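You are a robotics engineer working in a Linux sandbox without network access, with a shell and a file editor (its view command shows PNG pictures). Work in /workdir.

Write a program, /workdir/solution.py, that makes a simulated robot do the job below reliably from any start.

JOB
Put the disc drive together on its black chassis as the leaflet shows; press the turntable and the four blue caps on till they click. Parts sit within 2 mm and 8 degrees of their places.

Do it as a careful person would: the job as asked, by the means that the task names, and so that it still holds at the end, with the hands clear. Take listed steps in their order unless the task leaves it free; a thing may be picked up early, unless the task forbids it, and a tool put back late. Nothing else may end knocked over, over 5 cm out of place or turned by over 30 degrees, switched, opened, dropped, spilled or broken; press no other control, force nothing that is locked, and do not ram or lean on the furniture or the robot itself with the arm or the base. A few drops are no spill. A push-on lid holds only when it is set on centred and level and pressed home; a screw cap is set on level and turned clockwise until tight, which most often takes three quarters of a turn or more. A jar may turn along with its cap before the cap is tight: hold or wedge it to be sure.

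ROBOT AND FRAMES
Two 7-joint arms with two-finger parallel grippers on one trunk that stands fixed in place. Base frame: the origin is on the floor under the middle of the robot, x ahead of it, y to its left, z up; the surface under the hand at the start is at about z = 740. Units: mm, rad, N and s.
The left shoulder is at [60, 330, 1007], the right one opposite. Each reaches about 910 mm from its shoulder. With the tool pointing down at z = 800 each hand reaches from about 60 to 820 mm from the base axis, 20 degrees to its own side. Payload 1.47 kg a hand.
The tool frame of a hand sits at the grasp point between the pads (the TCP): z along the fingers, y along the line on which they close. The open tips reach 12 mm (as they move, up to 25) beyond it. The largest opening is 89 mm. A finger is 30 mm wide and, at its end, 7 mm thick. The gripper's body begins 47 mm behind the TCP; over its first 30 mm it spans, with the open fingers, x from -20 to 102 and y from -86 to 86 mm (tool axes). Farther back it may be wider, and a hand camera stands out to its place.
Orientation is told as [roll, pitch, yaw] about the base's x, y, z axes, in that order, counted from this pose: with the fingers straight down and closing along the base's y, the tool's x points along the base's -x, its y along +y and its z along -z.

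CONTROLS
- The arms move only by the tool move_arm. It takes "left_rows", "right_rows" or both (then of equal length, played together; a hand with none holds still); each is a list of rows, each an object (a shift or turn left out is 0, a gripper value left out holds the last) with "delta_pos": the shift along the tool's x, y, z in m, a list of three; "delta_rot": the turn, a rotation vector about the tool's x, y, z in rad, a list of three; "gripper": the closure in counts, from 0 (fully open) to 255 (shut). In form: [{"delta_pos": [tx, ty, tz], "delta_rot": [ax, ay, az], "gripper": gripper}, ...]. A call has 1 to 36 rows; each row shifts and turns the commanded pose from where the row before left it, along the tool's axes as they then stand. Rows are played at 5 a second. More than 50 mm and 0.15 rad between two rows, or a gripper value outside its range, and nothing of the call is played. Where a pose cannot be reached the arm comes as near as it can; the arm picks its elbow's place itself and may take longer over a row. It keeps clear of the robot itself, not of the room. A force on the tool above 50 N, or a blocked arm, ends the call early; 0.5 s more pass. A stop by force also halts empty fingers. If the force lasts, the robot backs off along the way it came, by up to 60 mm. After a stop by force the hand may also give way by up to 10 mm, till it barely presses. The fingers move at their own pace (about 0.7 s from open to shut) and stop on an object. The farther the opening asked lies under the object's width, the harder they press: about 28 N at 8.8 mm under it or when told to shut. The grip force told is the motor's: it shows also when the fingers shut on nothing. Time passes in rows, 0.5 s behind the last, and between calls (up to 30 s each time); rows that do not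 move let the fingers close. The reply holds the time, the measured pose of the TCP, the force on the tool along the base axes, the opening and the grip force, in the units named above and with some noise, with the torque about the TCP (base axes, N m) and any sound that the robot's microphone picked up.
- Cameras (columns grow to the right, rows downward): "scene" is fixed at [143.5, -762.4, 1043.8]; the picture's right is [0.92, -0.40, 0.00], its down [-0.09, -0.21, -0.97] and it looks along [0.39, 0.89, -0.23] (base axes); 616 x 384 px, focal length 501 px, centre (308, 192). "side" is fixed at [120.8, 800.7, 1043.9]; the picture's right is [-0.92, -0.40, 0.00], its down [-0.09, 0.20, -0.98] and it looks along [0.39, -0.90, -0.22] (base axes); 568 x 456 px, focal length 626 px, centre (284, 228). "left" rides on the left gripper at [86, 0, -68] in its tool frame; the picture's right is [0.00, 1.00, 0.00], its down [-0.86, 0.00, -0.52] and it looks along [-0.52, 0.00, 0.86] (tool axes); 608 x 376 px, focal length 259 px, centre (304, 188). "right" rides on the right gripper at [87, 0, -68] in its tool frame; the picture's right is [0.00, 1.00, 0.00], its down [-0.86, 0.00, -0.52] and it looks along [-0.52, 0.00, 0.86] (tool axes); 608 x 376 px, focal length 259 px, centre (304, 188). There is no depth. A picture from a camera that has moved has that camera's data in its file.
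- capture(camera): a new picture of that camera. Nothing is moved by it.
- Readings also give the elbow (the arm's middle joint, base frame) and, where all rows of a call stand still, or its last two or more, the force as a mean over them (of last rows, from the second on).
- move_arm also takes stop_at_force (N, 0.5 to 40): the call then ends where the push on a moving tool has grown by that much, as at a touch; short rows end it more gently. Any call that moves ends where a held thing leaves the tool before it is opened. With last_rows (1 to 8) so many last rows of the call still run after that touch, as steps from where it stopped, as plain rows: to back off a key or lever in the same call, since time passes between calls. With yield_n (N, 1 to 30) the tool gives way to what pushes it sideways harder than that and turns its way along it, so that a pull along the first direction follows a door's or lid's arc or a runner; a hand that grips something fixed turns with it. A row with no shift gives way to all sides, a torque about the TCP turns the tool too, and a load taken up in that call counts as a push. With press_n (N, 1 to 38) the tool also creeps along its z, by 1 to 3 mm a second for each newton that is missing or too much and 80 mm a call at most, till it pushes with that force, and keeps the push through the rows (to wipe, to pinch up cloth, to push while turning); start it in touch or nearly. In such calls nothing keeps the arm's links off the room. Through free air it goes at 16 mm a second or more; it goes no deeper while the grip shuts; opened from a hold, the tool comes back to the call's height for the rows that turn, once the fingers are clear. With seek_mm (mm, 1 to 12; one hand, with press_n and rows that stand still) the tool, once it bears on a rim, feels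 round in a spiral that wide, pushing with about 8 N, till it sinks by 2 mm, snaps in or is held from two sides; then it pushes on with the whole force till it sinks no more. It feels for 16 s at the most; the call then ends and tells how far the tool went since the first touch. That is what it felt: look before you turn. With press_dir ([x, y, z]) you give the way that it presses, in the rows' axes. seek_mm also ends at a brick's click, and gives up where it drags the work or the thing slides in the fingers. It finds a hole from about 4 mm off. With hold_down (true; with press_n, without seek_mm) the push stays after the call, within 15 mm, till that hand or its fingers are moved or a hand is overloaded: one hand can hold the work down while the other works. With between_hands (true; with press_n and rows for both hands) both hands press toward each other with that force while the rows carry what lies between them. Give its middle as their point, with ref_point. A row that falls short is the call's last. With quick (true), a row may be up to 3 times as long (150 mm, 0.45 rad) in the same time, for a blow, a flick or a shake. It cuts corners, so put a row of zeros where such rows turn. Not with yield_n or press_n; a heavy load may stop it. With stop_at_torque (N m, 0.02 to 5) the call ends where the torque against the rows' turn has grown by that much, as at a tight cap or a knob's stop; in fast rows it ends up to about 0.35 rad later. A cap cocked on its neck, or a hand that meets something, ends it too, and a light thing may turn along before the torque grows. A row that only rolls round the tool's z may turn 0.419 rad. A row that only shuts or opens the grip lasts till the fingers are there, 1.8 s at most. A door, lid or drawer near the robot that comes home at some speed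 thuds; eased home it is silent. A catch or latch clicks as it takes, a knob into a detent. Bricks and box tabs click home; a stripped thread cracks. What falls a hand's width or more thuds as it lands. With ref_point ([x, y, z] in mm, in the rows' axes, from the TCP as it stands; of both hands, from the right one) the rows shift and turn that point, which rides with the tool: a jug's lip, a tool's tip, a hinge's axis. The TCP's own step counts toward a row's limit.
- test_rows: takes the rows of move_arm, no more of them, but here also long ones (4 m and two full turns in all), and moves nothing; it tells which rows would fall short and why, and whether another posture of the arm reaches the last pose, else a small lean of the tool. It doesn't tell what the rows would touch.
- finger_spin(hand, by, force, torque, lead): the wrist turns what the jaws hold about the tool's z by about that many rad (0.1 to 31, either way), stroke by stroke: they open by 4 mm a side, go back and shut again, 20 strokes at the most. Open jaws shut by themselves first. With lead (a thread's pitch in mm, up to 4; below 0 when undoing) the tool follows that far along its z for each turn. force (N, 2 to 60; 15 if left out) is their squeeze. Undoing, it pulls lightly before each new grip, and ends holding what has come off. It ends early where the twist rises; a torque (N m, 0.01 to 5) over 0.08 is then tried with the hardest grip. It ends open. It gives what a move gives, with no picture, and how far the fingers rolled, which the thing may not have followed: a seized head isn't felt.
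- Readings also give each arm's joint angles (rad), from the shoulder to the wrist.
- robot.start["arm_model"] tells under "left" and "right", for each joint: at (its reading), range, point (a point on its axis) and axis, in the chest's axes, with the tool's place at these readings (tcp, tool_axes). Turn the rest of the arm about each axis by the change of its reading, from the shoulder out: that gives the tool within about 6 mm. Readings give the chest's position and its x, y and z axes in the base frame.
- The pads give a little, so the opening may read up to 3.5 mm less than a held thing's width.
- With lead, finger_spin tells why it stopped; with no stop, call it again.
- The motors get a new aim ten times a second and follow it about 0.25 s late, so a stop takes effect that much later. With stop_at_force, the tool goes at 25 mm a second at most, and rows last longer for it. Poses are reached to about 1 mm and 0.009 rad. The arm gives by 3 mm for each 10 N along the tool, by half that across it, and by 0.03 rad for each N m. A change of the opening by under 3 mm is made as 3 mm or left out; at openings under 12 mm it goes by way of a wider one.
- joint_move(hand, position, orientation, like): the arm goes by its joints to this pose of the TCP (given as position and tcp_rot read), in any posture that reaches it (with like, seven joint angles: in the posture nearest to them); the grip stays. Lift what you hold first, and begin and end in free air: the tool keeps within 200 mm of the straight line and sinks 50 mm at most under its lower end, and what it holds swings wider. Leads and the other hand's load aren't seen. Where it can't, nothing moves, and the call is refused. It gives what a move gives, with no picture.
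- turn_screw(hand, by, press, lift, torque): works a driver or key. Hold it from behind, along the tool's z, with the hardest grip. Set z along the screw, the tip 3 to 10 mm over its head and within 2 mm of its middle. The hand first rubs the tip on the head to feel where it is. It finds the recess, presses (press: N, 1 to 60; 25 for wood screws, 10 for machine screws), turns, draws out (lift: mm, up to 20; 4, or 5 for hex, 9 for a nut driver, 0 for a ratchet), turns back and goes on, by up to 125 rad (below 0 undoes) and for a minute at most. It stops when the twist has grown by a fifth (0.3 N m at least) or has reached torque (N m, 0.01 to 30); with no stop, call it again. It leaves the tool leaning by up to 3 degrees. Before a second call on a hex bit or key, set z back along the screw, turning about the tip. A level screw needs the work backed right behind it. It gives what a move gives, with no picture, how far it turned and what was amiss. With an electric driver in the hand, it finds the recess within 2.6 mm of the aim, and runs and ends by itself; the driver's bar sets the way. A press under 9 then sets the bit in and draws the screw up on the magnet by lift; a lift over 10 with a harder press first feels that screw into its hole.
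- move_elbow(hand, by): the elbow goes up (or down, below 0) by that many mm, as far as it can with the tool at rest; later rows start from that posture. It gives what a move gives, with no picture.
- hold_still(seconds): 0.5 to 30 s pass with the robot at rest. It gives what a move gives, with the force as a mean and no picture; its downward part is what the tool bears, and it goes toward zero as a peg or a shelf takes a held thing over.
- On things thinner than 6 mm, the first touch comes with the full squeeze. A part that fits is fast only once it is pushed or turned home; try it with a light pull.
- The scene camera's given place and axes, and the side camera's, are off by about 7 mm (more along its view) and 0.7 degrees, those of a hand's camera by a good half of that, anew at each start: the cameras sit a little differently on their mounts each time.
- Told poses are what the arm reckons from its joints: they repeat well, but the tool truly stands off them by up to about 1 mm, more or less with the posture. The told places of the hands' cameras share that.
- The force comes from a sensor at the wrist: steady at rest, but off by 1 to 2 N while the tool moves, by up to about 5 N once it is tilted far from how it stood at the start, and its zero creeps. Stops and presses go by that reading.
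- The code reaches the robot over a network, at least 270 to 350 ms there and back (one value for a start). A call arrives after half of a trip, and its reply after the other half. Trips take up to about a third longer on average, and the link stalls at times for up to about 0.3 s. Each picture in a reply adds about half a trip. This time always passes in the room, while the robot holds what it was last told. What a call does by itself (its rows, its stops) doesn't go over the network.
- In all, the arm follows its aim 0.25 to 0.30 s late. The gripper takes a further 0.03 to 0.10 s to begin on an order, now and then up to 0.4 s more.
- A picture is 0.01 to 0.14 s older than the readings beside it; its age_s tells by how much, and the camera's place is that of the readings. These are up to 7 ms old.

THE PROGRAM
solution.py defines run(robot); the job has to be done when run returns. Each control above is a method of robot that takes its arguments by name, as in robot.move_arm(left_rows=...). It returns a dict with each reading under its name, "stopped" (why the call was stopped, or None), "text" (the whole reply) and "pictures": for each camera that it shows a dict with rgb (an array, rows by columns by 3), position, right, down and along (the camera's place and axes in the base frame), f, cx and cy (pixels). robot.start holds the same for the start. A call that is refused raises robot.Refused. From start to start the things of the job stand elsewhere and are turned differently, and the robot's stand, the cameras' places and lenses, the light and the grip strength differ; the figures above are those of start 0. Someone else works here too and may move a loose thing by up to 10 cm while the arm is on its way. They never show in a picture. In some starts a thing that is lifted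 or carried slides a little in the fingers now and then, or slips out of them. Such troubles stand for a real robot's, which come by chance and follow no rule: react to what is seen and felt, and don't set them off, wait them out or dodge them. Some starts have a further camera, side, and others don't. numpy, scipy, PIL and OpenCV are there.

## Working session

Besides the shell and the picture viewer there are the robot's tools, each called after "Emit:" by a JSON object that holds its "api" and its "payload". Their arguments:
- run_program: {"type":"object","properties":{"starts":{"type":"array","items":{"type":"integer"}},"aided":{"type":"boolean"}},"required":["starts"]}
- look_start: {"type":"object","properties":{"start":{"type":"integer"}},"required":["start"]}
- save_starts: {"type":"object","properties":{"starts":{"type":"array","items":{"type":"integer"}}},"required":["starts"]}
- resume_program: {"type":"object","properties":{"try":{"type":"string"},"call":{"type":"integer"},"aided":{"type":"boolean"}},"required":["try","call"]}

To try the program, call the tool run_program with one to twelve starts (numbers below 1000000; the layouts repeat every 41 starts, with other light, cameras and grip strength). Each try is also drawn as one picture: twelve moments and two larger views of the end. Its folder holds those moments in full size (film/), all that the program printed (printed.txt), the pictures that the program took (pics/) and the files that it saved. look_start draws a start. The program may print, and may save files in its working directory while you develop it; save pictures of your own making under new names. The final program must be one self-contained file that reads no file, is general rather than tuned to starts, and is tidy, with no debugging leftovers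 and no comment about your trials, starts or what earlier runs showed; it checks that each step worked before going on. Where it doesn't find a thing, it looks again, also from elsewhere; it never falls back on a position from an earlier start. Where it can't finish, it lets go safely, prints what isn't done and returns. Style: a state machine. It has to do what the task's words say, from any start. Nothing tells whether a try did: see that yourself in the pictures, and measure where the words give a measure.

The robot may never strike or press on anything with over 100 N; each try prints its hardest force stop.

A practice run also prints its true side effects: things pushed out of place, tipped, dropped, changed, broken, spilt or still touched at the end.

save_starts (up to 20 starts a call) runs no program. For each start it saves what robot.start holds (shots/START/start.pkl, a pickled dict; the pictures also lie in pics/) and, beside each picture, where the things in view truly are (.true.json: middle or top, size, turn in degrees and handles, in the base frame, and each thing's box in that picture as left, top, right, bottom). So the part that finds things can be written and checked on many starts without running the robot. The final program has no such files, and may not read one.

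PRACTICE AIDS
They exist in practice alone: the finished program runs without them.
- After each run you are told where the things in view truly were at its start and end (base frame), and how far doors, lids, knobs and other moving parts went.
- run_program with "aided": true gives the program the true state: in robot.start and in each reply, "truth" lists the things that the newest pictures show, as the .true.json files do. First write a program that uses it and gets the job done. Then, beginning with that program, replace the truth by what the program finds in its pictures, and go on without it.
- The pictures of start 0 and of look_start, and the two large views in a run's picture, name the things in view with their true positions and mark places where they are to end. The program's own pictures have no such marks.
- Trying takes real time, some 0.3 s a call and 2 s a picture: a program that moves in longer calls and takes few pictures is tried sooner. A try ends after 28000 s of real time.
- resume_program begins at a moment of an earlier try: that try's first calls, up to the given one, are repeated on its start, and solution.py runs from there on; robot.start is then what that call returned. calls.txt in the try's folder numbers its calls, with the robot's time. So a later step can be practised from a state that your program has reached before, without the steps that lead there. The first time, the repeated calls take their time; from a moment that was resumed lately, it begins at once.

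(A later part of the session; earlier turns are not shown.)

Emit:
{"api": "run_program", "payload": {"starts": [249,256,258,262,264,266,272,281,282,283,284,288], "aided": true}}

```text
start 249: the program ran to its end; ended at 1251 s after 784 calls; force stops 0; side effects: none; picture: runs/018_start249/film.png
truly, at the start (base frame, mm): rubber damper middle [474.0, 45.0, 754.0], turned 143.0 degrees; rubber damper middle [485.0, -91.0, 754.0], turned 150.0 degrees; rubber damper middle [376.0, -59.0, 746.0], turned 123.0 degrees; rubber damper middle [373.0, 98.0, 746.0], turned -101.0 degrees; steel deck middle [584.0, 230.0, 763.0], turned 60.0 degrees; spindle motor middle [644.0, 76.0, 760.0], turned 36.0 degrees; feed motor middle [375.0, -312.0, 749.0], turned -167.0 degrees; small gear middle [371.0, -206.0, 746.0], turned -65.0 degrees; large gear middle [618.0, -307.0, 754.0], turned 38.0 degrees; laser sled middle [477.0, -32.0, 756.0], turned 62.0 degrees; retaining cap middle [450.0, -211.0, 754.0], turned -105.0 degrees; retaining cap middle [685.0, -111.0, 754.0], turned 92.0 degrees; retaining cap middle [491.0, -212.0, 754.0], turned -104.0 degrees; retaining cap middle [371.0, -100.0, 747.0], turned -84.0 degrees; turntable middle [681.0, -153.0, 754.0], turned 39.0 degrees; green antistatic board middle [541.0, -50.0, 747.0], turned -90.0 degrees
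truly, at the end (base frame, mm): rubber damper middle [625.0, 7.0, 758.0], turned 150.0 degrees; rubber damper middle [543.0, -103.0, 758.0], turned 122.0 degrees; rubber damper middle [543.0, 8.0, 758.0], turned -111.0 degrees; rubber damper middle [626.0, -103.0, 758.0], turned -123.0 degrees; steel deck middle [584.0, -48.0, 774.0], turned -90.0 degrees; spindle motor middle [588.0, -14.0, 778.0], turned 19.0 degrees; feed motor middle [554.0, -20.0, 775.0], turned -148.0 degrees; small gear middle [551.0, -37.0, 779.0], turned 8.0 degrees; large gear middle [555.0, -60.0, 779.0], turned 78.0 degrees; laser sled middle [589.0, -69.0, 776.0], turned 90.0 degrees; retaining cap middle [625.0, 7.0, 772.0], turned -84.0 degrees; retaining cap middle [543.0, -103.0, 772.0], turned 101.0 degrees; retaining cap middle [543.0, 7.0, 772.0], turned -91.0 degrees; retaining cap middle [625.0, -103.0, 772.0], turned -149.0 degrees; turntable middle [588.0, -14.0, 788.0], turned 52.0 degrees; yellow duster middle [585.0, -614.0, 762.0], its own corners [[638.0, -559.0, 741.0], [683.0, -644.0, 743.0], [553.0, -582.0, 792.0], [533.0, -539.0, 741.0]], 20% lying open
332:damper slid in fingers.|1251:The drive is assembled. real 1597 cpu 164

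start 256: the program ran to its end; ended at 1458 s after 900 calls; force stops 0; side effects: none; picture: runs/018_start256/film.png
truly, at the start (base frame, mm): rubber damper middle [733.0, 87.0, 754.0], turned 13.0 degrees; rubber damper middle [535.0, -130.0, 754.0], turned 86.0 degrees; rubber damper middle [768.0, -83.0, 754.0], turned -154.0 degrees; rubber damper middle [490.0, -231.0, 754.0], turned -33.0 degrees; steel deck middle [684.0, 249.0, 762.0], turned 86.0 degrees; spindle motor middle [818.0, -216.0, 752.0], turned 92.0 degrees; feed motor middle [504.0, -299.0, 757.0], turned -2.0 degrees; small gear middle [582.0, -413.0, 746.0], turned 17.0 degrees; large gear middle [599.0, 59.0, 754.0], turned 25.0 degrees; laser sled middle [528.0, -228.0, 756.0], turned 3.0 degrees; retaining cap middle [549.0, -49.0, 754.0], turned 108.0 degrees; retaining cap middle [614.0, -279.0, 754.0], turned -24.0 degrees; retaining cap middle [601.0, -215.0, 754.0], turned -118.0 degrees; retaining cap middle [621.0, -173.0, 754.0], turned 149.0 degrees; turntable middle [800.0, -348.0, 752.0], turned 152.0 degrees; green antistatic board middle [641.0, -50.0, 747.0], turned -90.0 degrees
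truly, at the end (base frame, mm): rubber damper middle [644.0, -102.0, 758.0], turned 63.0 degrees; rubber damper middle [726.0, -103.0, 758.0], turned 75.0 degrees; rubber damper middle [645.0, 7.0, 758.0], turned 147.0 degrees; rubber damper middle [727.0, 7.0, 758.0], turned -17.0 degrees; steel deck middle [686.0, -48.0, 774.0], turned -90.0 degrees; spindle motor middle [690.0, -14.0, 778.0], turned 135.0 degrees; feed motor middle [655.0, -19.0, 775.0], turned 20.0 degrees; small gear middle [653.0, -37.0, 779.0], turned 42.0 degrees; large gear middle [657.0, -59.0, 779.0], turned 54.0 degrees; laser sled middle [690.0, -70.0, 776.0], turned 89.0 degrees; retaining cap middle [645.0, 8.0, 772.0], turned 107.0 degrees; retaining cap middle [727.0, 7.0, 772.0], turned 0.0 degrees; retaining cap middle [726.0, -103.0, 772.0], turned -100.0 degrees; retaining cap middle [644.0, -102.0, 772.0], turned 150.0 degrees; turntable middle [690.0, -14.0, 788.0], turned 176.0 degrees; yellow duster middle [685.0, -615.0, 762.0], its own corners [[738.0, -559.0, 741.0], [783.0, -644.0, 743.0], [653.0, -582.0, 792.0], [633.0, -539.0, 741.0]], 20% lying open
305:damper slid in fingers.|327:damper is not where it was.|528:deck slid in fingers.|1457:The drive is assembled. real 1833 cpu 215

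start 258: the program ran to its end; ended at 1194 s after 750 calls; force stops 0; side effects: none; picture: runs/018_start258/film.png
truly, at the start (base frame, mm): rubber damper middle [470.0, 380.0, 754.0], turned 81.0 degrees; rubber damper middle [658.0, 243.0, 746.0], turned 149.0 degrees; rubber damper middle [350.0, -21.0, 754.0], turned -97.0 degrees; rubber damper middle [413.0, 18.0, 754.0], turned 70.0 degrees; steel deck middle [365.0, 419.0, 758.0], turned 15.0 degrees; spindle motor middle [410.0, 71.0, 760.0], turned -29.0 degrees; feed motor middle [662.0, 24.0, 748.0], turned 90.0 degrees; small gear middle [643.0, 111.0, 754.0], turned -68.0 degrees; large gear middle [631.0, -69.0, 754.0], turned 132.0 degrees; laser sled middle [343.0, 89.0, 756.0], turned -51.0 degrees; retaining cap middle [374.0, -210.0, 754.0], turned 65.0 degrees; retaining cap middle [480.0, 227.0, 754.0], turned 173.0 degrees; retaining cap middle [434.0, 155.0, 754.0], turned 35.0 degrees; retaining cap middle [659.0, -155.0, 746.0], turned 112.0 degrees; turntable middle [474.0, -177.0, 754.0], turned 81.0 degrees; drive chassis middle [531.0, 100.0, 761.0], turned -90.0 degrees
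truly, at the end (base frame, mm): rubber damper middle [576.0, 43.0, 758.0], turned 52.0 degrees; rubber damper middle [494.0, 44.0, 758.0], turned -161.0 degrees; rubber damper middle [577.0, 153.0, 758.0], turned -72.0 degrees; rubber damper middle [495.0, 154.0, 758.0], turned 88.0 degrees; steel deck middle [535.0, 98.0, 774.0], turned -91.0 degrees; spindle motor middle [539.0, 132.0, 778.0], turned -7.0 degrees; feed motor middle [504.0, 126.0, 775.0], turned 64.0 degrees; small gear middle [503.0, 108.0, 779.0], turned -82.0 degrees; large gear middle [506.0, 86.0, 779.0], turned 139.0 degrees; laser sled middle [539.0, 76.0, 776.0], turned -91.0 degrees; retaining cap middle [495.0, 153.0, 772.0], turned 88.0 degrees; retaining cap middle [577.0, 153.0, 772.0], turned 167.0 degrees; retaining cap middle [576.0, 43.0, 772.0], turned 26.0 degrees; retaining cap middle [494.0, 43.0, 772.0], turned 134.0 degrees; turntable middle [539.0, 132.0, 788.0], turned 101.0 degrees; yellow duster middle [535.0, -464.0, 762.0], its own corners [[588.0, -408.0, 741.0], [633.0, -494.0, 743.0], [503.0, -432.0, 792.0], [483.0, -389.0, 741.0]], 20% lying open
1193:The drive is assembled. real 1532 cpu 150

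start 262: the program ran to its end; ended at 1615 s after 1075 calls; force stops 0; side effects: none; picture: runs/018_start262/film.png
truly, at the start (base frame, mm): rubber damper middle [489.0, 77.0, 754.0], turned -106.0 degrees; rubber damper middle [552.0, -139.0, 754.0], turned 135.0 degrees; rubber damper middle [622.0, -188.0, 754.0], turned -94.0 degrees; rubber damper middle [579.0, 278.0, 754.0], turned 88.0 degrees; steel deck middle [703.0, 266.0, 761.0], turned -53.0 degrees; spindle motor middle [674.0, -208.0, 760.0], turned 100.0 degrees; feed motor middle [767.0, -105.0, 757.0], turned 6.0 degrees; small gear middle [597.0, 99.0, 754.0], turned 99.0 degrees; large gear middle [530.0, -77.0, 754.0], turned -40.0 degrees; laser sled middle [578.0, -406.0, 753.0], turned 125.0 degrees; retaining cap middle [496.0, 31.0, 754.0], turned 116.0 degrees; retaining cap middle [487.0, 110.0, 754.0], turned -116.0 degrees; retaining cap middle [601.0, -247.0, 754.0], turned -174.0 degrees; retaining cap middle [469.0, -380.0, 747.0], turned -103.0 degrees; turntable middle [632.0, -310.0, 754.0], turned -8.0 degrees; green antistatic board middle [641.0, -50.0, 747.0], turned -90.0 degrees
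truly, at the end (base frame, mm): rubber damper middle [727.0, -101.0, 758.0], turned -168.0 degrees; rubber damper middle [727.0, 9.0, 758.0], turned 152.0 degrees; rubber damper middle [645.0, 9.0, 758.0], turned -83.0 degrees; rubber damper middle [645.0, -101.0, 758.0], turned 65.0 degrees; steel deck middle [686.0, -46.0, 774.0], turned -90.0 degrees; spindle motor middle [690.0, -12.0, 778.0], turned 119.0 degrees; feed motor middle [655.0, -17.0, 775.0], turned 90.0 degrees; small gear middle [653.0, -35.0, 779.0], turned 69.0 degrees; large gear middle [657.0, -57.0, 779.0], turned -54.0 degrees; laser sled middle [691.0, -67.0, 776.0], turned 90.0 degrees; retaining cap middle [645.0, 9.0, 772.0], turned 112.0 degrees; retaining cap middle [645.0, -101.0, 772.0], turned -137.0 degrees; retaining cap middle [727.0, 9.0, 772.0], turned -156.0 degrees; retaining cap middle [727.0, -101.0, 772.0], turned -92.0 degrees; turntable middle [690.0, -12.0, 788.0], turned 15.0 degrees; yellow duster middle [685.0, -615.0, 762.0], its own corners [[738.0, -559.0, 741.0], [783.0, -644.0, 743.0], [653.0, -582.0, 792.0], [633.0, -539.0, 741.0]], 20% lying open
499:feed motor slid in fingers.|538:feed motor slid in fingers.|EXC|986:it found no way there; nothing moved.|EXC|991:it found no way there; nothing moved.|EXC|996:it found no way there; nothing moved.|..|1615:The drive is assembled. real 2020 cpu 189

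start 264: the program ran to its end; ended at 1167 s after 760 calls; force stops 0; side effects: none; picture: runs/018_start264/film.png
truly, at the start (base frame, mm): rubber damper middle [457.0, 317.0, 754.0], turned 19.0 degrees; rubber damper middle [442.0, -47.0, 754.0], turned 94.0 degrees; rubber damper middle [686.0, 52.0, 754.0], turned -171.0 degrees; rubber damper middle [705.0, -14.0, 747.0], turned 91.0 degrees; steel deck middle [564.0, 221.0, 765.0], turned -115.0 degrees; spindle motor middle [680.0, -192.0, 760.0], turned -107.0 degrees; feed motor middle [486.0, -68.0, 757.0], turned 154.0 degrees; small gear middle [461.0, -310.0, 754.0], turned -178.0 degrees; large gear middle [449.0, -358.0, 751.0], turned 161.0 degrees; laser sled middle [388.0, -69.0, 756.0], turned -155.0 degrees; retaining cap middle [375.0, -349.0, 746.0], turned -136.0 degrees; retaining cap middle [394.0, -167.0, 754.0], turned -84.0 degrees; retaining cap middle [638.0, -183.0, 754.0], turned 136.0 degrees; retaining cap middle [548.0, -261.0, 754.0], turned 136.0 degrees; turntable middle [553.0, -150.0, 754.0], turned 35.0 degrees; green antistatic board middle [541.0, 0.0, 747.0], turned -90.0 degrees
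truly, at the end (base frame, mm): rubber damper middle [625.0, -52.0, 758.0], turned -7.0 degrees; rubber damper middle [625.0, 57.0, 758.0], turned 114.0 degrees; rubber damper middle [543.0, 58.0, 758.0], turned -71.0 degrees; rubber damper middle [543.0, -52.0, 758.0], turned 157.0 degrees; steel deck middle [583.0, 3.0, 774.0], turned -90.0 degrees; spindle motor middle [587.0, 37.0, 778.0], turned -76.0 degrees; feed motor middle [553.0, 31.0, 775.0], turned 153.0 degrees; small gear middle [551.0, 14.0, 779.0], turned -136.0 degrees; large gear middle [554.0, -9.0, 779.0], turned -160.0 degrees; laser sled middle [588.0, -18.0, 776.0], turned -91.0 degrees; retaining cap middle [624.0, -52.0, 772.0], turned -86.0 degrees; retaining cap middle [625.0, 58.0, 772.0], turned -78.0 degrees; retaining cap middle [542.0, -52.0, 772.0], turned 156.0 degrees; retaining cap middle [543.0, 58.0, 772.0], turned 171.0 degrees; turntable middle [587.0, 37.0, 788.0], turned 46.0 degrees; yellow duster middle [585.0, -564.0, 762.0], its own corners [[638.0, -509.0, 741.0], [683.0, -594.0, 743.0], [553.0, -532.0, 792.0], [533.0, -489.0, 741.0]], 20% lying open
1166:The drive is assembled. real 1528 cpu 163

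start 266: the program ran to its end; ended at 1173 s after 767 calls; force stops 0; side effects: none; picture: runs/018_start266/film.png
truly, at the start (base frame, mm): rubber damper middle [596.0, 54.0, 754.0], turned 110.0 degrees; rubber damper middle [494.0, 265.0, 754.0], turned 106.0 degrees; rubber damper middle [528.0, 59.0, 754.0], turned -92.0 degrees; rubber damper middle [599.0, 188.0, 754.0], turned -105.0 degrees; steel deck middle [721.0, 265.0, 764.0], turned -164.0 degrees; spindle motor middle [771.0, -122.0, 760.0], turned -34.0 degrees; feed motor middle [528.0, -324.0, 757.0], turned 56.0 degrees; small gear middle [518.0, 119.0, 754.0], turned 57.0 degrees; large gear middle [507.0, -135.0, 754.0], turned 5.0 degrees; laser sled middle [774.0, -331.0, 756.0], turned 123.0 degrees; retaining cap middle [729.0, 126.0, 754.0], turned 52.0 degrees; retaining cap middle [475.0, -215.0, 746.0], turned 37.0 degrees; retaining cap middle [476.0, -359.0, 746.0], turned -155.0 degrees; retaining cap middle [704.0, -129.0, 754.0], turned -116.0 degrees; turntable middle [774.0, -246.0, 754.0], turned 112.0 degrees; green antistatic board middle [641.0, 0.0, 747.0], turned -90.0 degrees
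truly, at the end (base frame, mm): rubber damper middle [644.0, -55.0, 758.0], turned 25.0 degrees; rubber damper middle [726.0, -53.0, 758.0], turned 97.0 degrees; rubber damper middle [725.0, 56.0, 758.0], turned -77.0 degrees; rubber damper middle [642.0, 55.0, 758.0], turned -112.0 degrees; steel deck middle [685.0, 1.0, 774.0], turned -89.0 degrees; spindle motor middle [688.0, 36.0, 778.0], turned -24.0 degrees; feed motor middle [653.0, 29.0, 775.0], turned 105.0 degrees; small gear middle [652.0, 11.0, 779.0], turned 43.0 degrees; large gear middle [656.0, -11.0, 779.0], turned 10.0 degrees; laser sled middle [689.0, -21.0, 776.0], turned -90.0 degrees; retaining cap middle [642.0, 56.0, 772.0], turned 42.0 degrees; retaining cap middle [726.0, -53.0, 772.0], turned -80.0 degrees; retaining cap middle [724.0, 57.0, 772.0], turned -53.0 degrees; retaining cap middle [644.0, -54.0, 772.0], turned -111.0 degrees; turntable middle [688.0, 36.0, 788.0], turned 135.0 degrees; yellow duster middle [685.0, -565.0, 762.0], its own corners [[738.0, -509.0, 741.0], [783.0, -594.0, 743.0], [653.0, -532.0, 792.0], [633.0, -489.0, 741.0]], 20% lying open
450:feed motor slid in fingers.|812:cap slid in fingers.|1172:The drive is assembled. real 1465 cpu 133

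start 272: the program ran to its end; ended at 1217 s after 737 calls; force stops 0; side effects: none; picture: runs/018_start272/film.png
truly, at the start (base frame, mm): rubber damper middle [669.0, 44.0, 754.0], turned -163.0 degrees; rubber damper middle [563.0, 183.0, 754.0], turned -117.0 degrees; rubber damper middle [733.0, 34.0, 754.0], turned -92.0 degrees; rubber damper middle [583.0, 218.0, 754.0], turned -112.0 degrees; steel deck middle [694.0, 212.0, 761.0], turned 82.0 degrees; spindle motor middle [618.0, -378.0, 760.0], turned 43.0 degrees; feed motor middle [734.0, -215.0, 757.0], turned -163.0 degrees; small gear middle [554.0, 38.0, 754.0], turned 173.0 degrees; large gear middle [624.0, 11.0, 754.0], turned -74.0 degrees; laser sled middle [799.0, -228.0, 756.0], turned 166.0 degrees; retaining cap middle [599.0, -174.0, 754.0], turned -170.0 degrees; retaining cap middle [559.0, -299.0, 754.0], turned 70.0 degrees; retaining cap middle [557.0, -122.0, 754.0], turned 129.0 degrees; retaining cap middle [774.0, -413.0, 754.0], turned 146.0 degrees; turntable middle [729.0, -420.0, 754.0], turned 98.0 degrees
truly, at the end (base frame, mm): rubber damper middle [777.0, -44.0, 758.0], turned -172.0 degrees; rubber damper middle [777.0, -154.0, 758.0], turned -137.0 degrees; rubber damper middle [695.0, -155.0, 758.0], turned -108.0 degrees; rubber damper middle [695.0, -45.0, 758.0], turned -121.0 degrees; steel deck middle [737.0, -100.0, 774.0], turned -90.0 degrees; spindle motor middle [741.0, -66.0, 778.0], turned 80.0 degrees; feed motor middle [706.0, -72.0, 775.0], turned 143.0 degrees; small gear middle [704.0, -90.0, 779.0], turned 163.0 degrees; large gear middle [708.0, -112.0, 779.0], turned -98.0 degrees; laser sled middle [741.0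, -122.0, 776.0], turned -90.0 degrees; retaining cap middle [695.0, -45.0, 772.0], turned -165.0 degrees; retaining cap middle [777.0, -155.0, 772.0], turned 72.0 degrees; retaining cap middle [777.0, -45.0, 772.0], turned 131.0 degrees; retaining cap middle [695.0, -155.0, 772.0], turned 164.0 degrees; turntable middle [741.0, -66.0, 788.0], turned 139.0 degrees
1216:The drive is assembled. real 1590 cpu 155

start 281: the program ran to its end; ended at 1326 s after 835 calls; force stops 0; side effects: none; picture: runs/018_start281/film.png
truly, at the start (base frame, mm): rubber damper middle [493.0, 182.0, 754.0], turned 52.0 degrees; rubber damper middle [487.0, 320.0, 754.0], turned 69.0 degrees; rubber damper middle [544.0, -78.0, 754.0], turned -110.0 degrees; rubber damper middle [569.0, 121.0, 754.0], turned 36.0 degrees; steel deck middle [696.0, 193.0, 763.0], turned 71.0 degrees; spindle motor middle [647.0, -125.0, 760.0], turned 20.0 degrees; feed motor middle [449.0, -77.0, 757.0], turned 39.0 degrees; small gear middle [570.0, -316.0, 754.0], turned -179.0 degrees; large gear middle [733.0, -22.0, 754.0], turned 126.0 degrees; laser sled middle [723.0, -150.0, 756.0], turned -57.0 degrees; retaining cap middle [443.0, -170.0, 754.0], turned -14.0 degrees; retaining cap middle [549.0, -196.0, 754.0], turned -59.0 degrees; retaining cap middle [419.0, -284.0, 747.0], turned 92.0 degrees; retaining cap middle [441.0, -3.0, 754.0], turned 8.0 degrees; turntable middle [651.0, -327.0, 754.0], turned 78.0 degrees; yellow duster middle [635.0, -565.0, 762.0], its own corners [[688.0, -509.0, 741.0], [733.0, -594.0, 743.0], [603.0, -532.0, 792.0], [583.0, -489.0, 741.0]], 20% lying open
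truly, at the end (base frame, mm): rubber damper middle [677.0, 54.0, 758.0], turned 54.0 degrees; rubber damper middle [676.0, -56.0, 758.0], turned 31.0 degrees; rubber damper middle [595.0, -56.0, 758.0], turned -152.0 degrees; rubber damper middle [595.0, 54.0, 758.0], turned 38.0 degrees; steel deck middle [636.0, -1.0, 774.0], turned -90.0 degrees; spindle motor middle [639.0, 32.0, 778.0], turned 24.0 degrees; feed motor middle [605.0, 27.0, 775.0], turned 37.0 degrees; small gear middle [603.0, 9.0, 779.0], turned -149.0 degrees; large gear middle [607.0, -14.0, 779.0], turned 108.0 degrees; laser sled middle [640.0, -24.0, 776.0], turned 90.0 degrees; retaining cap middle [676.0, 54.0, 772.0], turned 19.0 degrees; retaining cap middle [594.0, -56.0, 772.0], turned -56.0 degrees; retaining cap middle [676.0, -56.0, 772.0], turned 136.0 degrees; retaining cap middle [594.0, 54.0, 772.0], turned 17.0 degrees; turntable middle [639.0, 32.0, 788.0], turned 114.0 degrees; yellow duster middle [635.0, -565.0, 762.0], its own corners [[688.0, -509.0, 741.0], [733.0, -594.0, 743.0], [603.0, -532.0, 792.0], [583.0, -489.0, 741.0]], 20% lying open
untangled|468:feed motor is not where it was.|1325:The drive is assembled. real 1629 cpu 169

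start 282: the program ran to its end; ended at 1414 s after 916 calls; force stops 0; side effects: none; picture: runs/018_start282/film.png
truly, at the start (base frame, mm): rubber damper middle [589.0, 84.0, 754.0], turned 43.0 degrees; rubber damper middle [521.0, 170.0, 754.0], turned 134.0 degrees; rubber damper middle [504.0, 209.0, 754.0], turned 114.0 degrees; rubber damper middle [804.0, 119.0, 746.0], turned -70.0 degrees; steel deck middle [666.0, 224.0, 764.0], turned 154.0 degrees; spindle motor middle [552.0, -356.0, 760.0], turned -121.0 degrees; feed motor middle [772.0, -230.0, 757.0], turned -170.0 degrees; small gear middle [471.0, -164.0, 746.0], turned -19.0 degrees; large gear middle [779.0, -299.0, 754.0], turned 117.0 degrees; laser sled middle [729.0, -272.0, 756.0], turned -30.0 degrees; retaining cap middle [788.0, -20.0, 754.0], turned 145.0 degrees; retaining cap middle [600.0, -387.0, 754.0], turned -80.0 degrees; retaining cap middle [730.0, -173.0, 754.0], turned 6.0 degrees; retaining cap middle [663.0, -362.0, 754.0], turned -144.0 degrees; turntable middle [736.0, -403.0, 753.0], turned -13.0 degrees; green antistatic board middle [641.0, -50.0, 747.0], turned -90.0 degrees
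truly, at the end (base frame, mm): rubber damper middle [726.0, 8.0, 758.0], turned 38.0 degrees; rubber damper middle [644.0, 8.0, 758.0], turned 127.0 degrees; rubber damper middle [726.0, -102.0, 758.0], turned 14.0 degrees; rubber damper middle [644.0, -102.0, 758.0], turned 171.0 degrees; steel deck middle [685.0, -47.0, 774.0], turned -90.0 degrees; spindle motor middle [689.0, -13.0, 778.0], turned -96.0 degrees; feed motor middle [655.0, -19.0, 775.0], turned -112.0 degrees; small gear middle [653.0, -36.0, 779.0], turned 111.0 degrees; large gear middle [657.0, -59.0, 779.0], turned 111.0 degrees; laser sled middle [690.0, -69.0, 776.0], turned -90.0 degrees; retaining cap middle [644.0, -102.0, 772.0], turned 150.0 degrees; retaining cap middle [726.0, -102.0, 772.0], turned -53.0 degrees; retaining cap middle [644.0, 8.0, 772.0], turned 32.0 degrees; retaining cap middle [726.0, 8.0, 772.0], turned -117.0 degrees; turntable middle [689.0, -13.0, 788.0], turned 31.0 degrees; yellow duster middle [685.0, -615.0, 762.0], its own corners [[738.0, -559.0, 741.0], [783.0, -644.0, 743.0], [653.0, -582.0, 792.0], [633.0, -539.0, 741.0]], 20% lying open
295:stopped in row 6 (left hand): held thing lef|396:fingers missed damper.|545:deck did not come up.|1413:The drive is assembled. real 1795 cpu 212

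start 283: the program ran to its end; ended at 1181 s after 729 calls; force stops 0; side effects: none; picture: runs/018_start283/film.png
truly, at the start (base frame, mm): rubber damper middle [614.0, 219.0, 754.0], turned 54.0 degrees; rubber damper middle [529.0, 330.0, 754.0], turned -13.0 degrees; rubber damper middle [500.0, -106.0, 754.0], turned 16.0 degrees; rubber damper middle [612.0, 292.0, 754.0], turned -76.0 degrees; steel deck middle [720.0, 198.0, 765.0], turned 47.0 degrees; spindle motor middle [515.0, -4.0, 760.0], turned -180.0 degrees; feed motor middle [575.0, -35.0, 757.0], turned -167.0 degrees; small gear middle [794.0, 66.0, 754.0], turned 152.0 degrees; large gear middle [574.0, 21.0, 754.0], turned 121.0 degrees; laser sled middle [739.0, -340.0, 756.0], turned -124.0 degrees; retaining cap middle [807.0, 17.0, 746.0], turned -43.0 degrees; retaining cap middle [587.0, -86.0, 754.0], turned 81.0 degrees; retaining cap middle [471.0, 58.0, 746.0], turned 13.0 degrees; retaining cap middle [784.0, -91.0, 754.0], turned 112.0 degrees; turntable middle [643.0, -302.0, 754.0], turned -89.0 degrees; green antistatic board middle [641.0, 0.0, 747.0], turned -90.0 degrees
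truly, at the end (base frame, mm): rubber damper middle [646.0, 56.0, 758.0], turned 37.0 degrees; rubber damper middle [727.0, -54.0, 758.0], turned -45.0 degrees; rubber damper middle [645.0, -54.0, 758.0], turned 35.0 degrees; rubber damper middle [728.0, 56.0, 758.0], turned -88.0 degrees; steel deck middle [687.0, 1.0, 774.0], turned -90.0 degrees; spindle motor middle [691.0, 36.0, 778.0], turned -172.0 degrees; feed motor middle [656.0, 30.0, 775.0], turned -161.0 degrees; small gear middle [654.0, 12.0, 779.0], turned 103.0 degrees; large gear middle [658.0, -10.0, 779.0], turned 114.0 degrees; laser sled middle [691.0, -20.0, 776.0], turned -91.0 degrees; retaining cap middle [646.0, 57.0, 772.0], turned 41.0 degrees; retaining cap middle [728.0, 56.0, 772.0], turned 109.0 degrees; retaining cap middle [727.0, -54.0, 772.0], turned -144.0 degrees; retaining cap middle [645.0, -53.0, 772.0], turned 114.0 degrees; turntable middle [691.0, 36.0, 788.0], turned -73.0 degrees; yellow duster middle [685.0, -565.0, 762.0], its own corners [[738.0, -509.0, 741.0], [783.0, -594.0, 743.0], [653.0, -532.0, 792.0], [633.0, -489.0, 741.0]], 20% lying open
1180:The drive is assembled. real 1523 cpu 141

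start 284: the program ran to its end; ended at 1180 s after 766 calls; force stops 0; side effects: none; picture: runs/018_start284/film.png
truly, at the start (base frame, mm): rubber damper middle [622.0, 98.0, 754.0], turned 52.0 degrees; rubber damper middle [557.0, -138.0, 754.0], turned -155.0 degrees; rubber damper middle [624.0, -157.0, 754.0], turned 11.0 degrees; rubber damper middle [538.0, -299.0, 754.0], turned 76.0 degrees; steel deck middle [730.0, 176.0, 763.0], turned 11.0 degrees; spindle motor middle [857.0, -38.0, 756.0], turned 130.0 degrees; feed motor middle [537.0, -345.0, 757.0], turned -3.0 degrees; small gear middle [702.0, -389.0, 754.0], turned -21.0 degrees; large gear middle [818.0, -358.0, 754.0], turned -86.0 degrees; laser sled middle [597.0, -438.0, 756.0], turned -93.0 degrees; retaining cap middle [723.0, -327.0, 754.0], turned -40.0 degrees; retaining cap middle [601.0, -15.0, 754.0], turned -140.0 degrees; retaining cap middle [641.0, -214.0, 754.0], turned -128.0 degrees; retaining cap middle [695.0, -204.0, 754.0], turned -105.0 degrees; turntable middle [527.0, -239.0, 750.0], turned -25.0 degrees; green antistatic board middle [691.0, -100.0, 747.0], turned -90.0 degrees
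truly, at the end (base frame, mm): rubber damper middle [775.0, -154.0, 758.0], turned 26.0 degrees; rubber damper middle [694.0, -44.0, 758.0], turned -151.0 degrees; rubber damper middle [693.0, -153.0, 758.0], turned 10.0 degrees; rubber damper middle [776.0, -44.0, 758.0], turned 116.0 degrees; steel deck middle [735.0, -99.0, 774.0], turned -90.0 degrees; spindle motor middle [738.0, -65.0, 778.0], turned 142.0 degrees; feed motor middle [704.0, -71.0, 775.0], turned 22.0 degrees; small gear middle [702.0, -88.0, 779.0], turned 14.0 degrees; large gear middle [705.0, -111.0, 779.0], turned -103.0 degrees; laser sled middle [739.0, -121.0, 776.0], turned -90.0 degrees; retaining cap middle [693.0, -154.0, 772.0], turned -27.0 degrees; retaining cap middle [776.0, -44.0, 772.0], turned -143.0 degrees; retaining cap middle [775.0, -154.0, 772.0], turned -129.0 degrees; retaining cap middle [694.0, -44.0, 772.0], turned -81.0 degrees; turntable middle [738.0, -65.0, 788.0], turned -14.0 degrees
1179:The drive is assembled. real 1547 cpu 175

start 288: the program ran to its end; ended at 1167 s after 754 calls; force stops 0; side effects: none; picture: runs/018_start288/film.png
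truly, at the start (base frame, mm): rubber damper middle [496.0, 300.0, 754.0], turned -43.0 degrees; rubber damper middle [812.0, 24.0, 746.0], turned 145.0 degrees; rubber damper middle [605.0, 100.0, 754.0], turned -91.0 degrees; rubber damper middle [548.0, -33.0, 754.0], turned 30.0 degrees; steel deck middle [748.0, 265.0, 763.0], turned -53.0 degrees; spindle motor middle [677.0, -119.0, 760.0], turned 141.0 degrees; feed motor middle [564.0, -343.0, 757.0], turned -35.0 degrees; small gear middle [564.0, -84.0, 754.0], turned -118.0 degrees; large gear middle [472.0, -292.0, 746.0], turned 138.0 degrees; laser sled middle [618.0, -151.0, 756.0], turned 21.0 degrees; retaining cap middle [470.0, 191.0, 746.0], turned 179.0 degrees; retaining cap middle [495.0, -147.0, 754.0], turned -156.0 degrees; retaining cap middle [722.0, -180.0, 754.0], turned 7.0 degrees; retaining cap middle [624.0, -305.0, 754.0], turned 148.0 degrees; turntable middle [575.0, 17.0, 754.0], turned -113.0 degrees; green antistatic board middle [641.0, 0.0, 747.0], turned -90.0 degrees
truly, at the end (base frame, mm): rubber damper middle [727.0, -55.0, 758.0], turned -67.0 degrees; rubber damper middle [645.0, -55.0, 758.0], turned 146.0 degrees; rubber damper middle [727.0, 55.0, 758.0], turned -88.0 degrees; rubber damper middle [645.0, 55.0, 758.0], turned 53.0 degrees; steel deck middle [687.0, 0.0, 774.0], turned -90.0 degrees; spindle motor middle [690.0, 34.0, 778.0], turned 151.0 degrees; feed motor middle [656.0, 28.0, 775.0], turned -3.0 degrees; small gear middle [653.0, 10.0, 779.0], turned -121.0 degrees; large gear middle [657.0, -12.0, 779.0], turned -153.0 degrees; laser sled middle [691.0, -22.0, 776.0], turned 90.0 degrees; retaining cap middle [727.0, -55.0, 772.0],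 turned 46.0 degrees; retaining cap middle [727.0, 55.0, 772.0], turned -127.0 degrees; retaining cap middle [645.0, 55.0, 772.0], turned 20.0 degrees; retaining cap middle [645.0, -55.0, 772.0], turned -179.0 degrees; turntable middle [690.0, 34.0, 788.0], turned -113.0 degrees; yellow duster middle [685.0, -565.0, 762.0], its own corners [[738.0, -509.0, 741.0], [783.0, -594.0, 743.0], [653.0, -532.0, 792.0], [633.0, -489.0, 741.0]], 20% lying open
1029:cap slid in fingers.|1167:The drive is assembled. real 1575 cpu 156
```

```bash
cd /workdir; ls; ls runs 2>/dev/null | tail -30; wc -l src/*
```

```text
dev
pics
runs
shots
solution.py
src
start0
trace.txt
015_start228
015_start229
015_start230
015_start232
015_start244
016_start228
017_start228
017_start233
017_start234
017_start236
017_start237
017_start246
017_start247
017_start248
017_start250
017_start252
017_start254
017_start255
018_start249
018_start256
018_start258
018_start262
018_start264
018_start266
018_start272
018_start281
018_start282
018_start283
018_start284
018_start288
  105 src/a_head.py
  132 src/b_shapes.py
  115 src/c_models.py
  214 src/d_vision.py
  207 src/e_find.py
  206 src/f_bench.py
  171 src/g_arm.py
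  140 src/h_plan.py
  373 src/i_job.py
 1663 total
```

```bash
cd /workdir; cat src/a_head* src/g_arm*
```

```text
"""Assembles the disc drive: a state machine over model-based hand-camera vision and guarded moves.

Lengths are in mm, angles in rad, forces in N. Poses are 4 x 4 matrices in the base frame.
"""
import itertools
from collections import Counter
from contextlib import suppress
from dataclasses import dataclass
from functools import cache

import cv2
import numpy as np
from scipy import ndimage
from scipy.spatial.transform import Rotation


class Mishap(Exception):
    """A step did not work out."""


def require(condition, complaint):
    if not condition:
        raise Mishap(complaint)


# ---------------------------------------------------------------- poses

X, Y, Z = np.eye(3)


def unit(v):
    return v / np.maximum(np.linalg.norm(v, axis=-1, keepdims=True), 1e-9)


def turn(vector):
    return Rotation.from_rotvec(vector).as_matrix()


def turn_vector(matrix):
    return Rotation.from_matrix(matrix).as_rotvec()


def pose(place=(0, 0, 0), axes=np.eye(3)):
    matrix = np.eye(4)
    matrix[:3, :3], matrix[:3, 3] = axes, place
    return matrix


def inverse(frame):
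    return pose(-frame[:3, :3].T @ frame[:3, 3], frame[:3, :3].T)


def apply(frame, points):
    return np.asarray(points, float) @ frame[:3, :3].T + frame[:3, 3]


def shifted(frame, by):
    return pose(frame[:3, 3] + by, frame[:3, :3])


def nudged(frame, step):
    """The frame shifted by step[:3] and turned about its origin by step[3:], along the outer axes."""
    return pose(frame[:3, 3] + step[:3], turn(step[3:]) @ frame[:3, :3])


def difference(frame, origin):
    """The step that nudges origin onto frame."""
    return np.r_[frame[:3, 3] - origin[:3, 3], turn_vector(frame[:3, :3] @ origin[:3, :3].T)]


def spun(frame, angle):
    """The frame turned about its own z."""
    return frame @ pose(axes=turn(Z * angle))


def tilt_of(frame):
    return np.arccos(np.clip(frame[..., 2, 2], -1, 1))


def heading(angle):
    return np.array([np.cos(angle), np.sin(angle), 0.0])


def bearing(vector):
    return np.arctan2(vector[..., 1], vector[..., 0])


def wrap(angle, period=2 * np.pi):
    return (angle + period / 2) % period - period / 2


def angle_between(a, b):
    return np.arccos(np.clip(unit(a) @ unit(b), -1, 1))


def tipped_to(axis):
    """The least turn that takes the vertical to this axis."""
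    normal = np.cross(Z, axis)
    return turn((unit(normal) if np.linalg.norm(normal) > 1e-6 else X) * angle_between(Z, axis))


def tool_axes(yaw, lean=0.0):
    """Fingers down, turned by yaw; a lean above 0 points them away from the camera's side."""
    return turn(Z * yaw) @ turn(-Y * lean) @ np.diag([-1.0, 1.0, -1.0])

# ---------------------------------------------------------------- the arms

WRIST_BACK, ARM_LENGTH = 247, 706
PLAIN_POSTURE = [0.2, -0.2, 0, 2.1, 0, 1.2, -1]
ROW_SHIFT, ROW_TURN, CALL_ROWS = 45, 0.14, 36


def swing_and_yaw(frame):
    swing = tipped_to(-frame[:3, 2])
    return turn_vector(swing), bearing(-swing.T @ frame[:3, 0])


class Arm:
    """One arm and its camera. It keeps track of the commanded pose, from which the rows are counted."""

    def __init__(self, robot, name):
        self.robot, self.name, self.side = robot, name, 1 if name == "left" else -1
        self.shoulder = np.add(robot.start["chest position"], (60, 330 * self.side, 0))
        self.balance = board_colour(robot.start["pictures"][name])
        self.mount, self.calibrated = MOUNT, False
        self.shunned, self.emptied = [], False
        self.note(robot.start)
        self.aim = self.tool

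    def note(self, reply):
        def reading(key):
            return np.array(reply[f"{self.name}_{key}"], float)
        self.tool = pose(reading("position"), Rotation.from_euler("xyz", reading("tcp_rot")).as_matrix() @ tool_axes(0))
        self.opening, self.force = float(reading("grip_width")), reading("wrist_force")
        self.joints, self.reply = reading("joint angles"), reply

    def view_of(self, picture):
        tool = pose(self.tool[:3, 3], camera_axes(picture) @ MOUNT[:3, :3].T)
        return View(picture, self.balance, tool, self.mount, self.opening)

    def look(self):
        view = self.view_of(self.robot.capture(camera=self.name)["pictures"][self.name])
        self.tool = view.tool
        return view

    def facing(self, frames):
        """The turn of the hand about its fingers: 0 with the camera turned away from the shoulder."""
        down, camera = frames[..., :3, 2], frames[..., :3, 0]
        level = camera - (down - Z) * camera[..., 2:] / np.minimum(down[..., 2:] - 1, -0.1)
        return self.side * (bearing(level) - bearing(frames[..., :3, 3] - WRIST_BACK * down - self.shoulder))

    def roll_at(self, frames):
        """About where the last joint stands at these poses."""
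        return wrap(self.joints[6] + self.facing(frames) - self.facing(self.tool))

    def reaches(self, frames, spare=0.0):
        outward = frames[..., :3, 3] - WRIST_BACK * frames[..., :3, 2] - self.shoulder
        span = np.linalg.norm(outward, axis=-1)
        backward = -(unit(outward) * frames[..., :3, 2]).sum(-1)
        return (span < ARM_LENGTH - spare) & (span > 200) & (backward < 0.35) & (np.abs(self.roll_at(frames)) < 2.7)

    def way(self, goals, row_shift=ROW_SHIFT):
        """Poses a row apart, from the commanded one through the goals; the wrist turns within its range."""
        frames = []
        for last, goal in zip([self.aim, *goals], goals):
            (swing, yaw), (new_swing, new_yaw) = swing_and_yaw(last), swing_and_yaw(goal)
            shift, spin = goal[:3, 3] - last[:3, 3], wrap(new_yaw - yaw)
            if abs(spin) > 0.2:
                roll = self.side * (self.roll_at(goal) - self.roll_at(last))
                spin = roll + wrap(spin - roll)
            count = int(max(np.linalg.norm(shift) / row_shift,
                            (np.linalg.norm(new_swing - swing) + abs(spin)) / ROW_TURN)) + 1
            frames += [pose(last[:3, 3] + share * shift,
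                            turn(swing + share * (new_swing - swing)) @ tool_axes(yaw + share * spin))
                       for share in np.arange(1, count + 1) / count]
        return frames

    def rows(self, frames, opening=None):
        grip = {} if opening is None else {"gripper": int(np.clip(round((WIDEST - opening) / 0.349), 0, 255))}
        steps = [inverse(before) @ after for before, after in zip([self.aim, *frames], frames)]
        return [{"delta_pos": (step[:3, 3] / 1000).tolist(), "delta_rot": turn_vector(step[:3, :3]).tolist(), **grip}
                for step in steps]

    def can_follow(self, goals):
        frames = self.way(goals)
        reply = self.robot.test_rows(**{f"{self.name}_rows": self.rows(frames[::-(len(frames) // CALL_ROWS + 1)][::-1])})
        return "every row is in reach" in reply

    def play(self, frames, opening=None, **options):
        """Plays one call's rows. False if it was stopped; the robot then counts on from where it stands."""
        self.note(self.robot.move_arm(**{f"{self.name}_rows": self.rows(frames, opening)}, **options))
        self.aim = self.tool if self.reply["stopped"] else frames[-1]
        self.emptied |= "left the tool" in (self.reply["stopped"] or "")
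        return not self.reply["stopped"]

    def move(self, *goals, opening=None, rest=2, row_shift=ROW_SHIFT, **options):
        """Goes through the goals and rests for some rows. False if the move was stopped or fell short."""
        frames = self.way(goals, row_shift)
        frames += [(frames or [self.aim])[-1]] * rest
        for first in range(0, len(frames), CALL_ROWS):
            if not self.play(frames[first:first + CALL_ROWS], opening, **options):
                return False
            miss = difference(self.tool, self.aim)
            if np.linalg.norm(miss[:3]) > 6 or np.linalg.norm(miss[3:]) > 0.05:
                self.aim = self.tool
                return False
        if goals and rest and not options:
            self.aim = nudged(self.aim, 0.45 * miss)
        return True

    def grip(self, opening):
        self.emptied = False
        return self.move(opening=opening, rest=4)

    def rise(self, height, **options):
        return self.move(shifted(self.aim, Z * height), **options)

    def raise_elbow(self):
        self.note(self.robot.move_elbow(hand=self.name, by=300))
        self.aim = self.tool

    def untangle(self):
        """Goes up into free air, and from there by the joints to the arm's plain posture."""
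        self.rise(max(970 - self.aim[2, 3], 0))
        require(self.tool[2, 3] > 880, f"the {self.name} arm can't get clear")
        self.note(self.robot.joint_move(hand=self.name, position=[420, 250 * self.side, 1020],
                                        orientation=[0, 0, 1.9 * self.side], like=PLAIN_POSTURE))
        self.aim = self.tool
        self.move()

    def press(self, limit=46):
        """Bears down step by step, correcting the soft arm's drift, till there is a click; then backs off."""
        hover, start, rest_force = self.aim, self.tool, self.force[2]
        for _ in range(16):
            load, drift = abs(self.force[2] - rest_force), (self.tool - start)[:3, 3] * (1, 1, 0)
            if load > limit - 1:
                break
            step = shifted(self.aim, -0.9 * drift - Z * np.clip(0.4 * (limit - load), 1, 3.5))
            if not self.play(self.way([step], 1.5) + [step]) or self.clicked():
                break
        clicked = self.clicked()
        self.move(hover, row_shift=6)
        return clicked or self.clicked()

    def clicked(self):
        return any(sound in self.reply["text"].partition("heard")[2] for sound in ("snap", "click"))

    def calibrate(self, views, chassis):
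        """Finds the camera's place on the tool from the open fingers and the chassis, and returns the chassis."""
        guess, finger_views = chassis, [view for view in views if view.opening > WIDEST - 1]
        shifts = lattice(*[np.arange(-12, 12.1, 1.0)] * 3)
        support = sum(Outline(view, OPEN_FINGERS, view.tool, own=True).support(-shifts @ view.tool[:3, :3].T)
                      for view in finger_views[:3])
        self.mount = shifted(self.mount, shifts[support.argmax()])
        for view in views:
            view.mount = self.mount
        chassis = max((slide(CHASSIS, nudged(guess, np.r_[0, 0, 0, 0, 0, yaw]), views, 21)
                       for yaw in np.radians(np.arange(-8, 9, 2))), key=lambda frame: edge_score(CHASSIS, frame, views))
        level = pose((*chassis[:2, 3], TABLE + 8), chassis[:3, :3])
        spread = np.array([5, 5, 4, 0.003, 0.003, 0.05, 5, 5, 6, 0.012, 0.012, 0.012])
        for reach in (6, 4, 3, 2, 1.5, 1.2, 1, 1):
            outlines = [(Outline(view, CHASSIS, chassis), 1) for view in views]
            outlines += [(Outline(view, OPEN_FINGERS, view.tool, own=True), 0) for view in finger_views]
            slopes = np.vstack([np.c_[outline.slopes(chassis[:3, 3]) * in_room,
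                                      -outline.slopes(outline.view.eye) @ np.kron(np.eye(2), outline.view.tool[:3, :3])]
                                for outline, in_room in outlines])
            gaps, weights = joined([outline.gaps(reach) for outline, _ in outlines])
            step = robust_step(slopes, gaps, weights, reach,
                               np.r_[difference(level, chassis), difference(MOUNT, self.mount)], spread)
            chassis, self.mount = nudged(chassis, step[:6]), nudged(self.mount, step[6:])
            for view in views:
                view.mount = self.mount
        self.calibrated = edge_score(CHASSIS, chassis, views) > LARGE_FOUND + 0.1
        require(self.calibrated, f"the {self.name} camera does not find the chassis")
        return chassis
```

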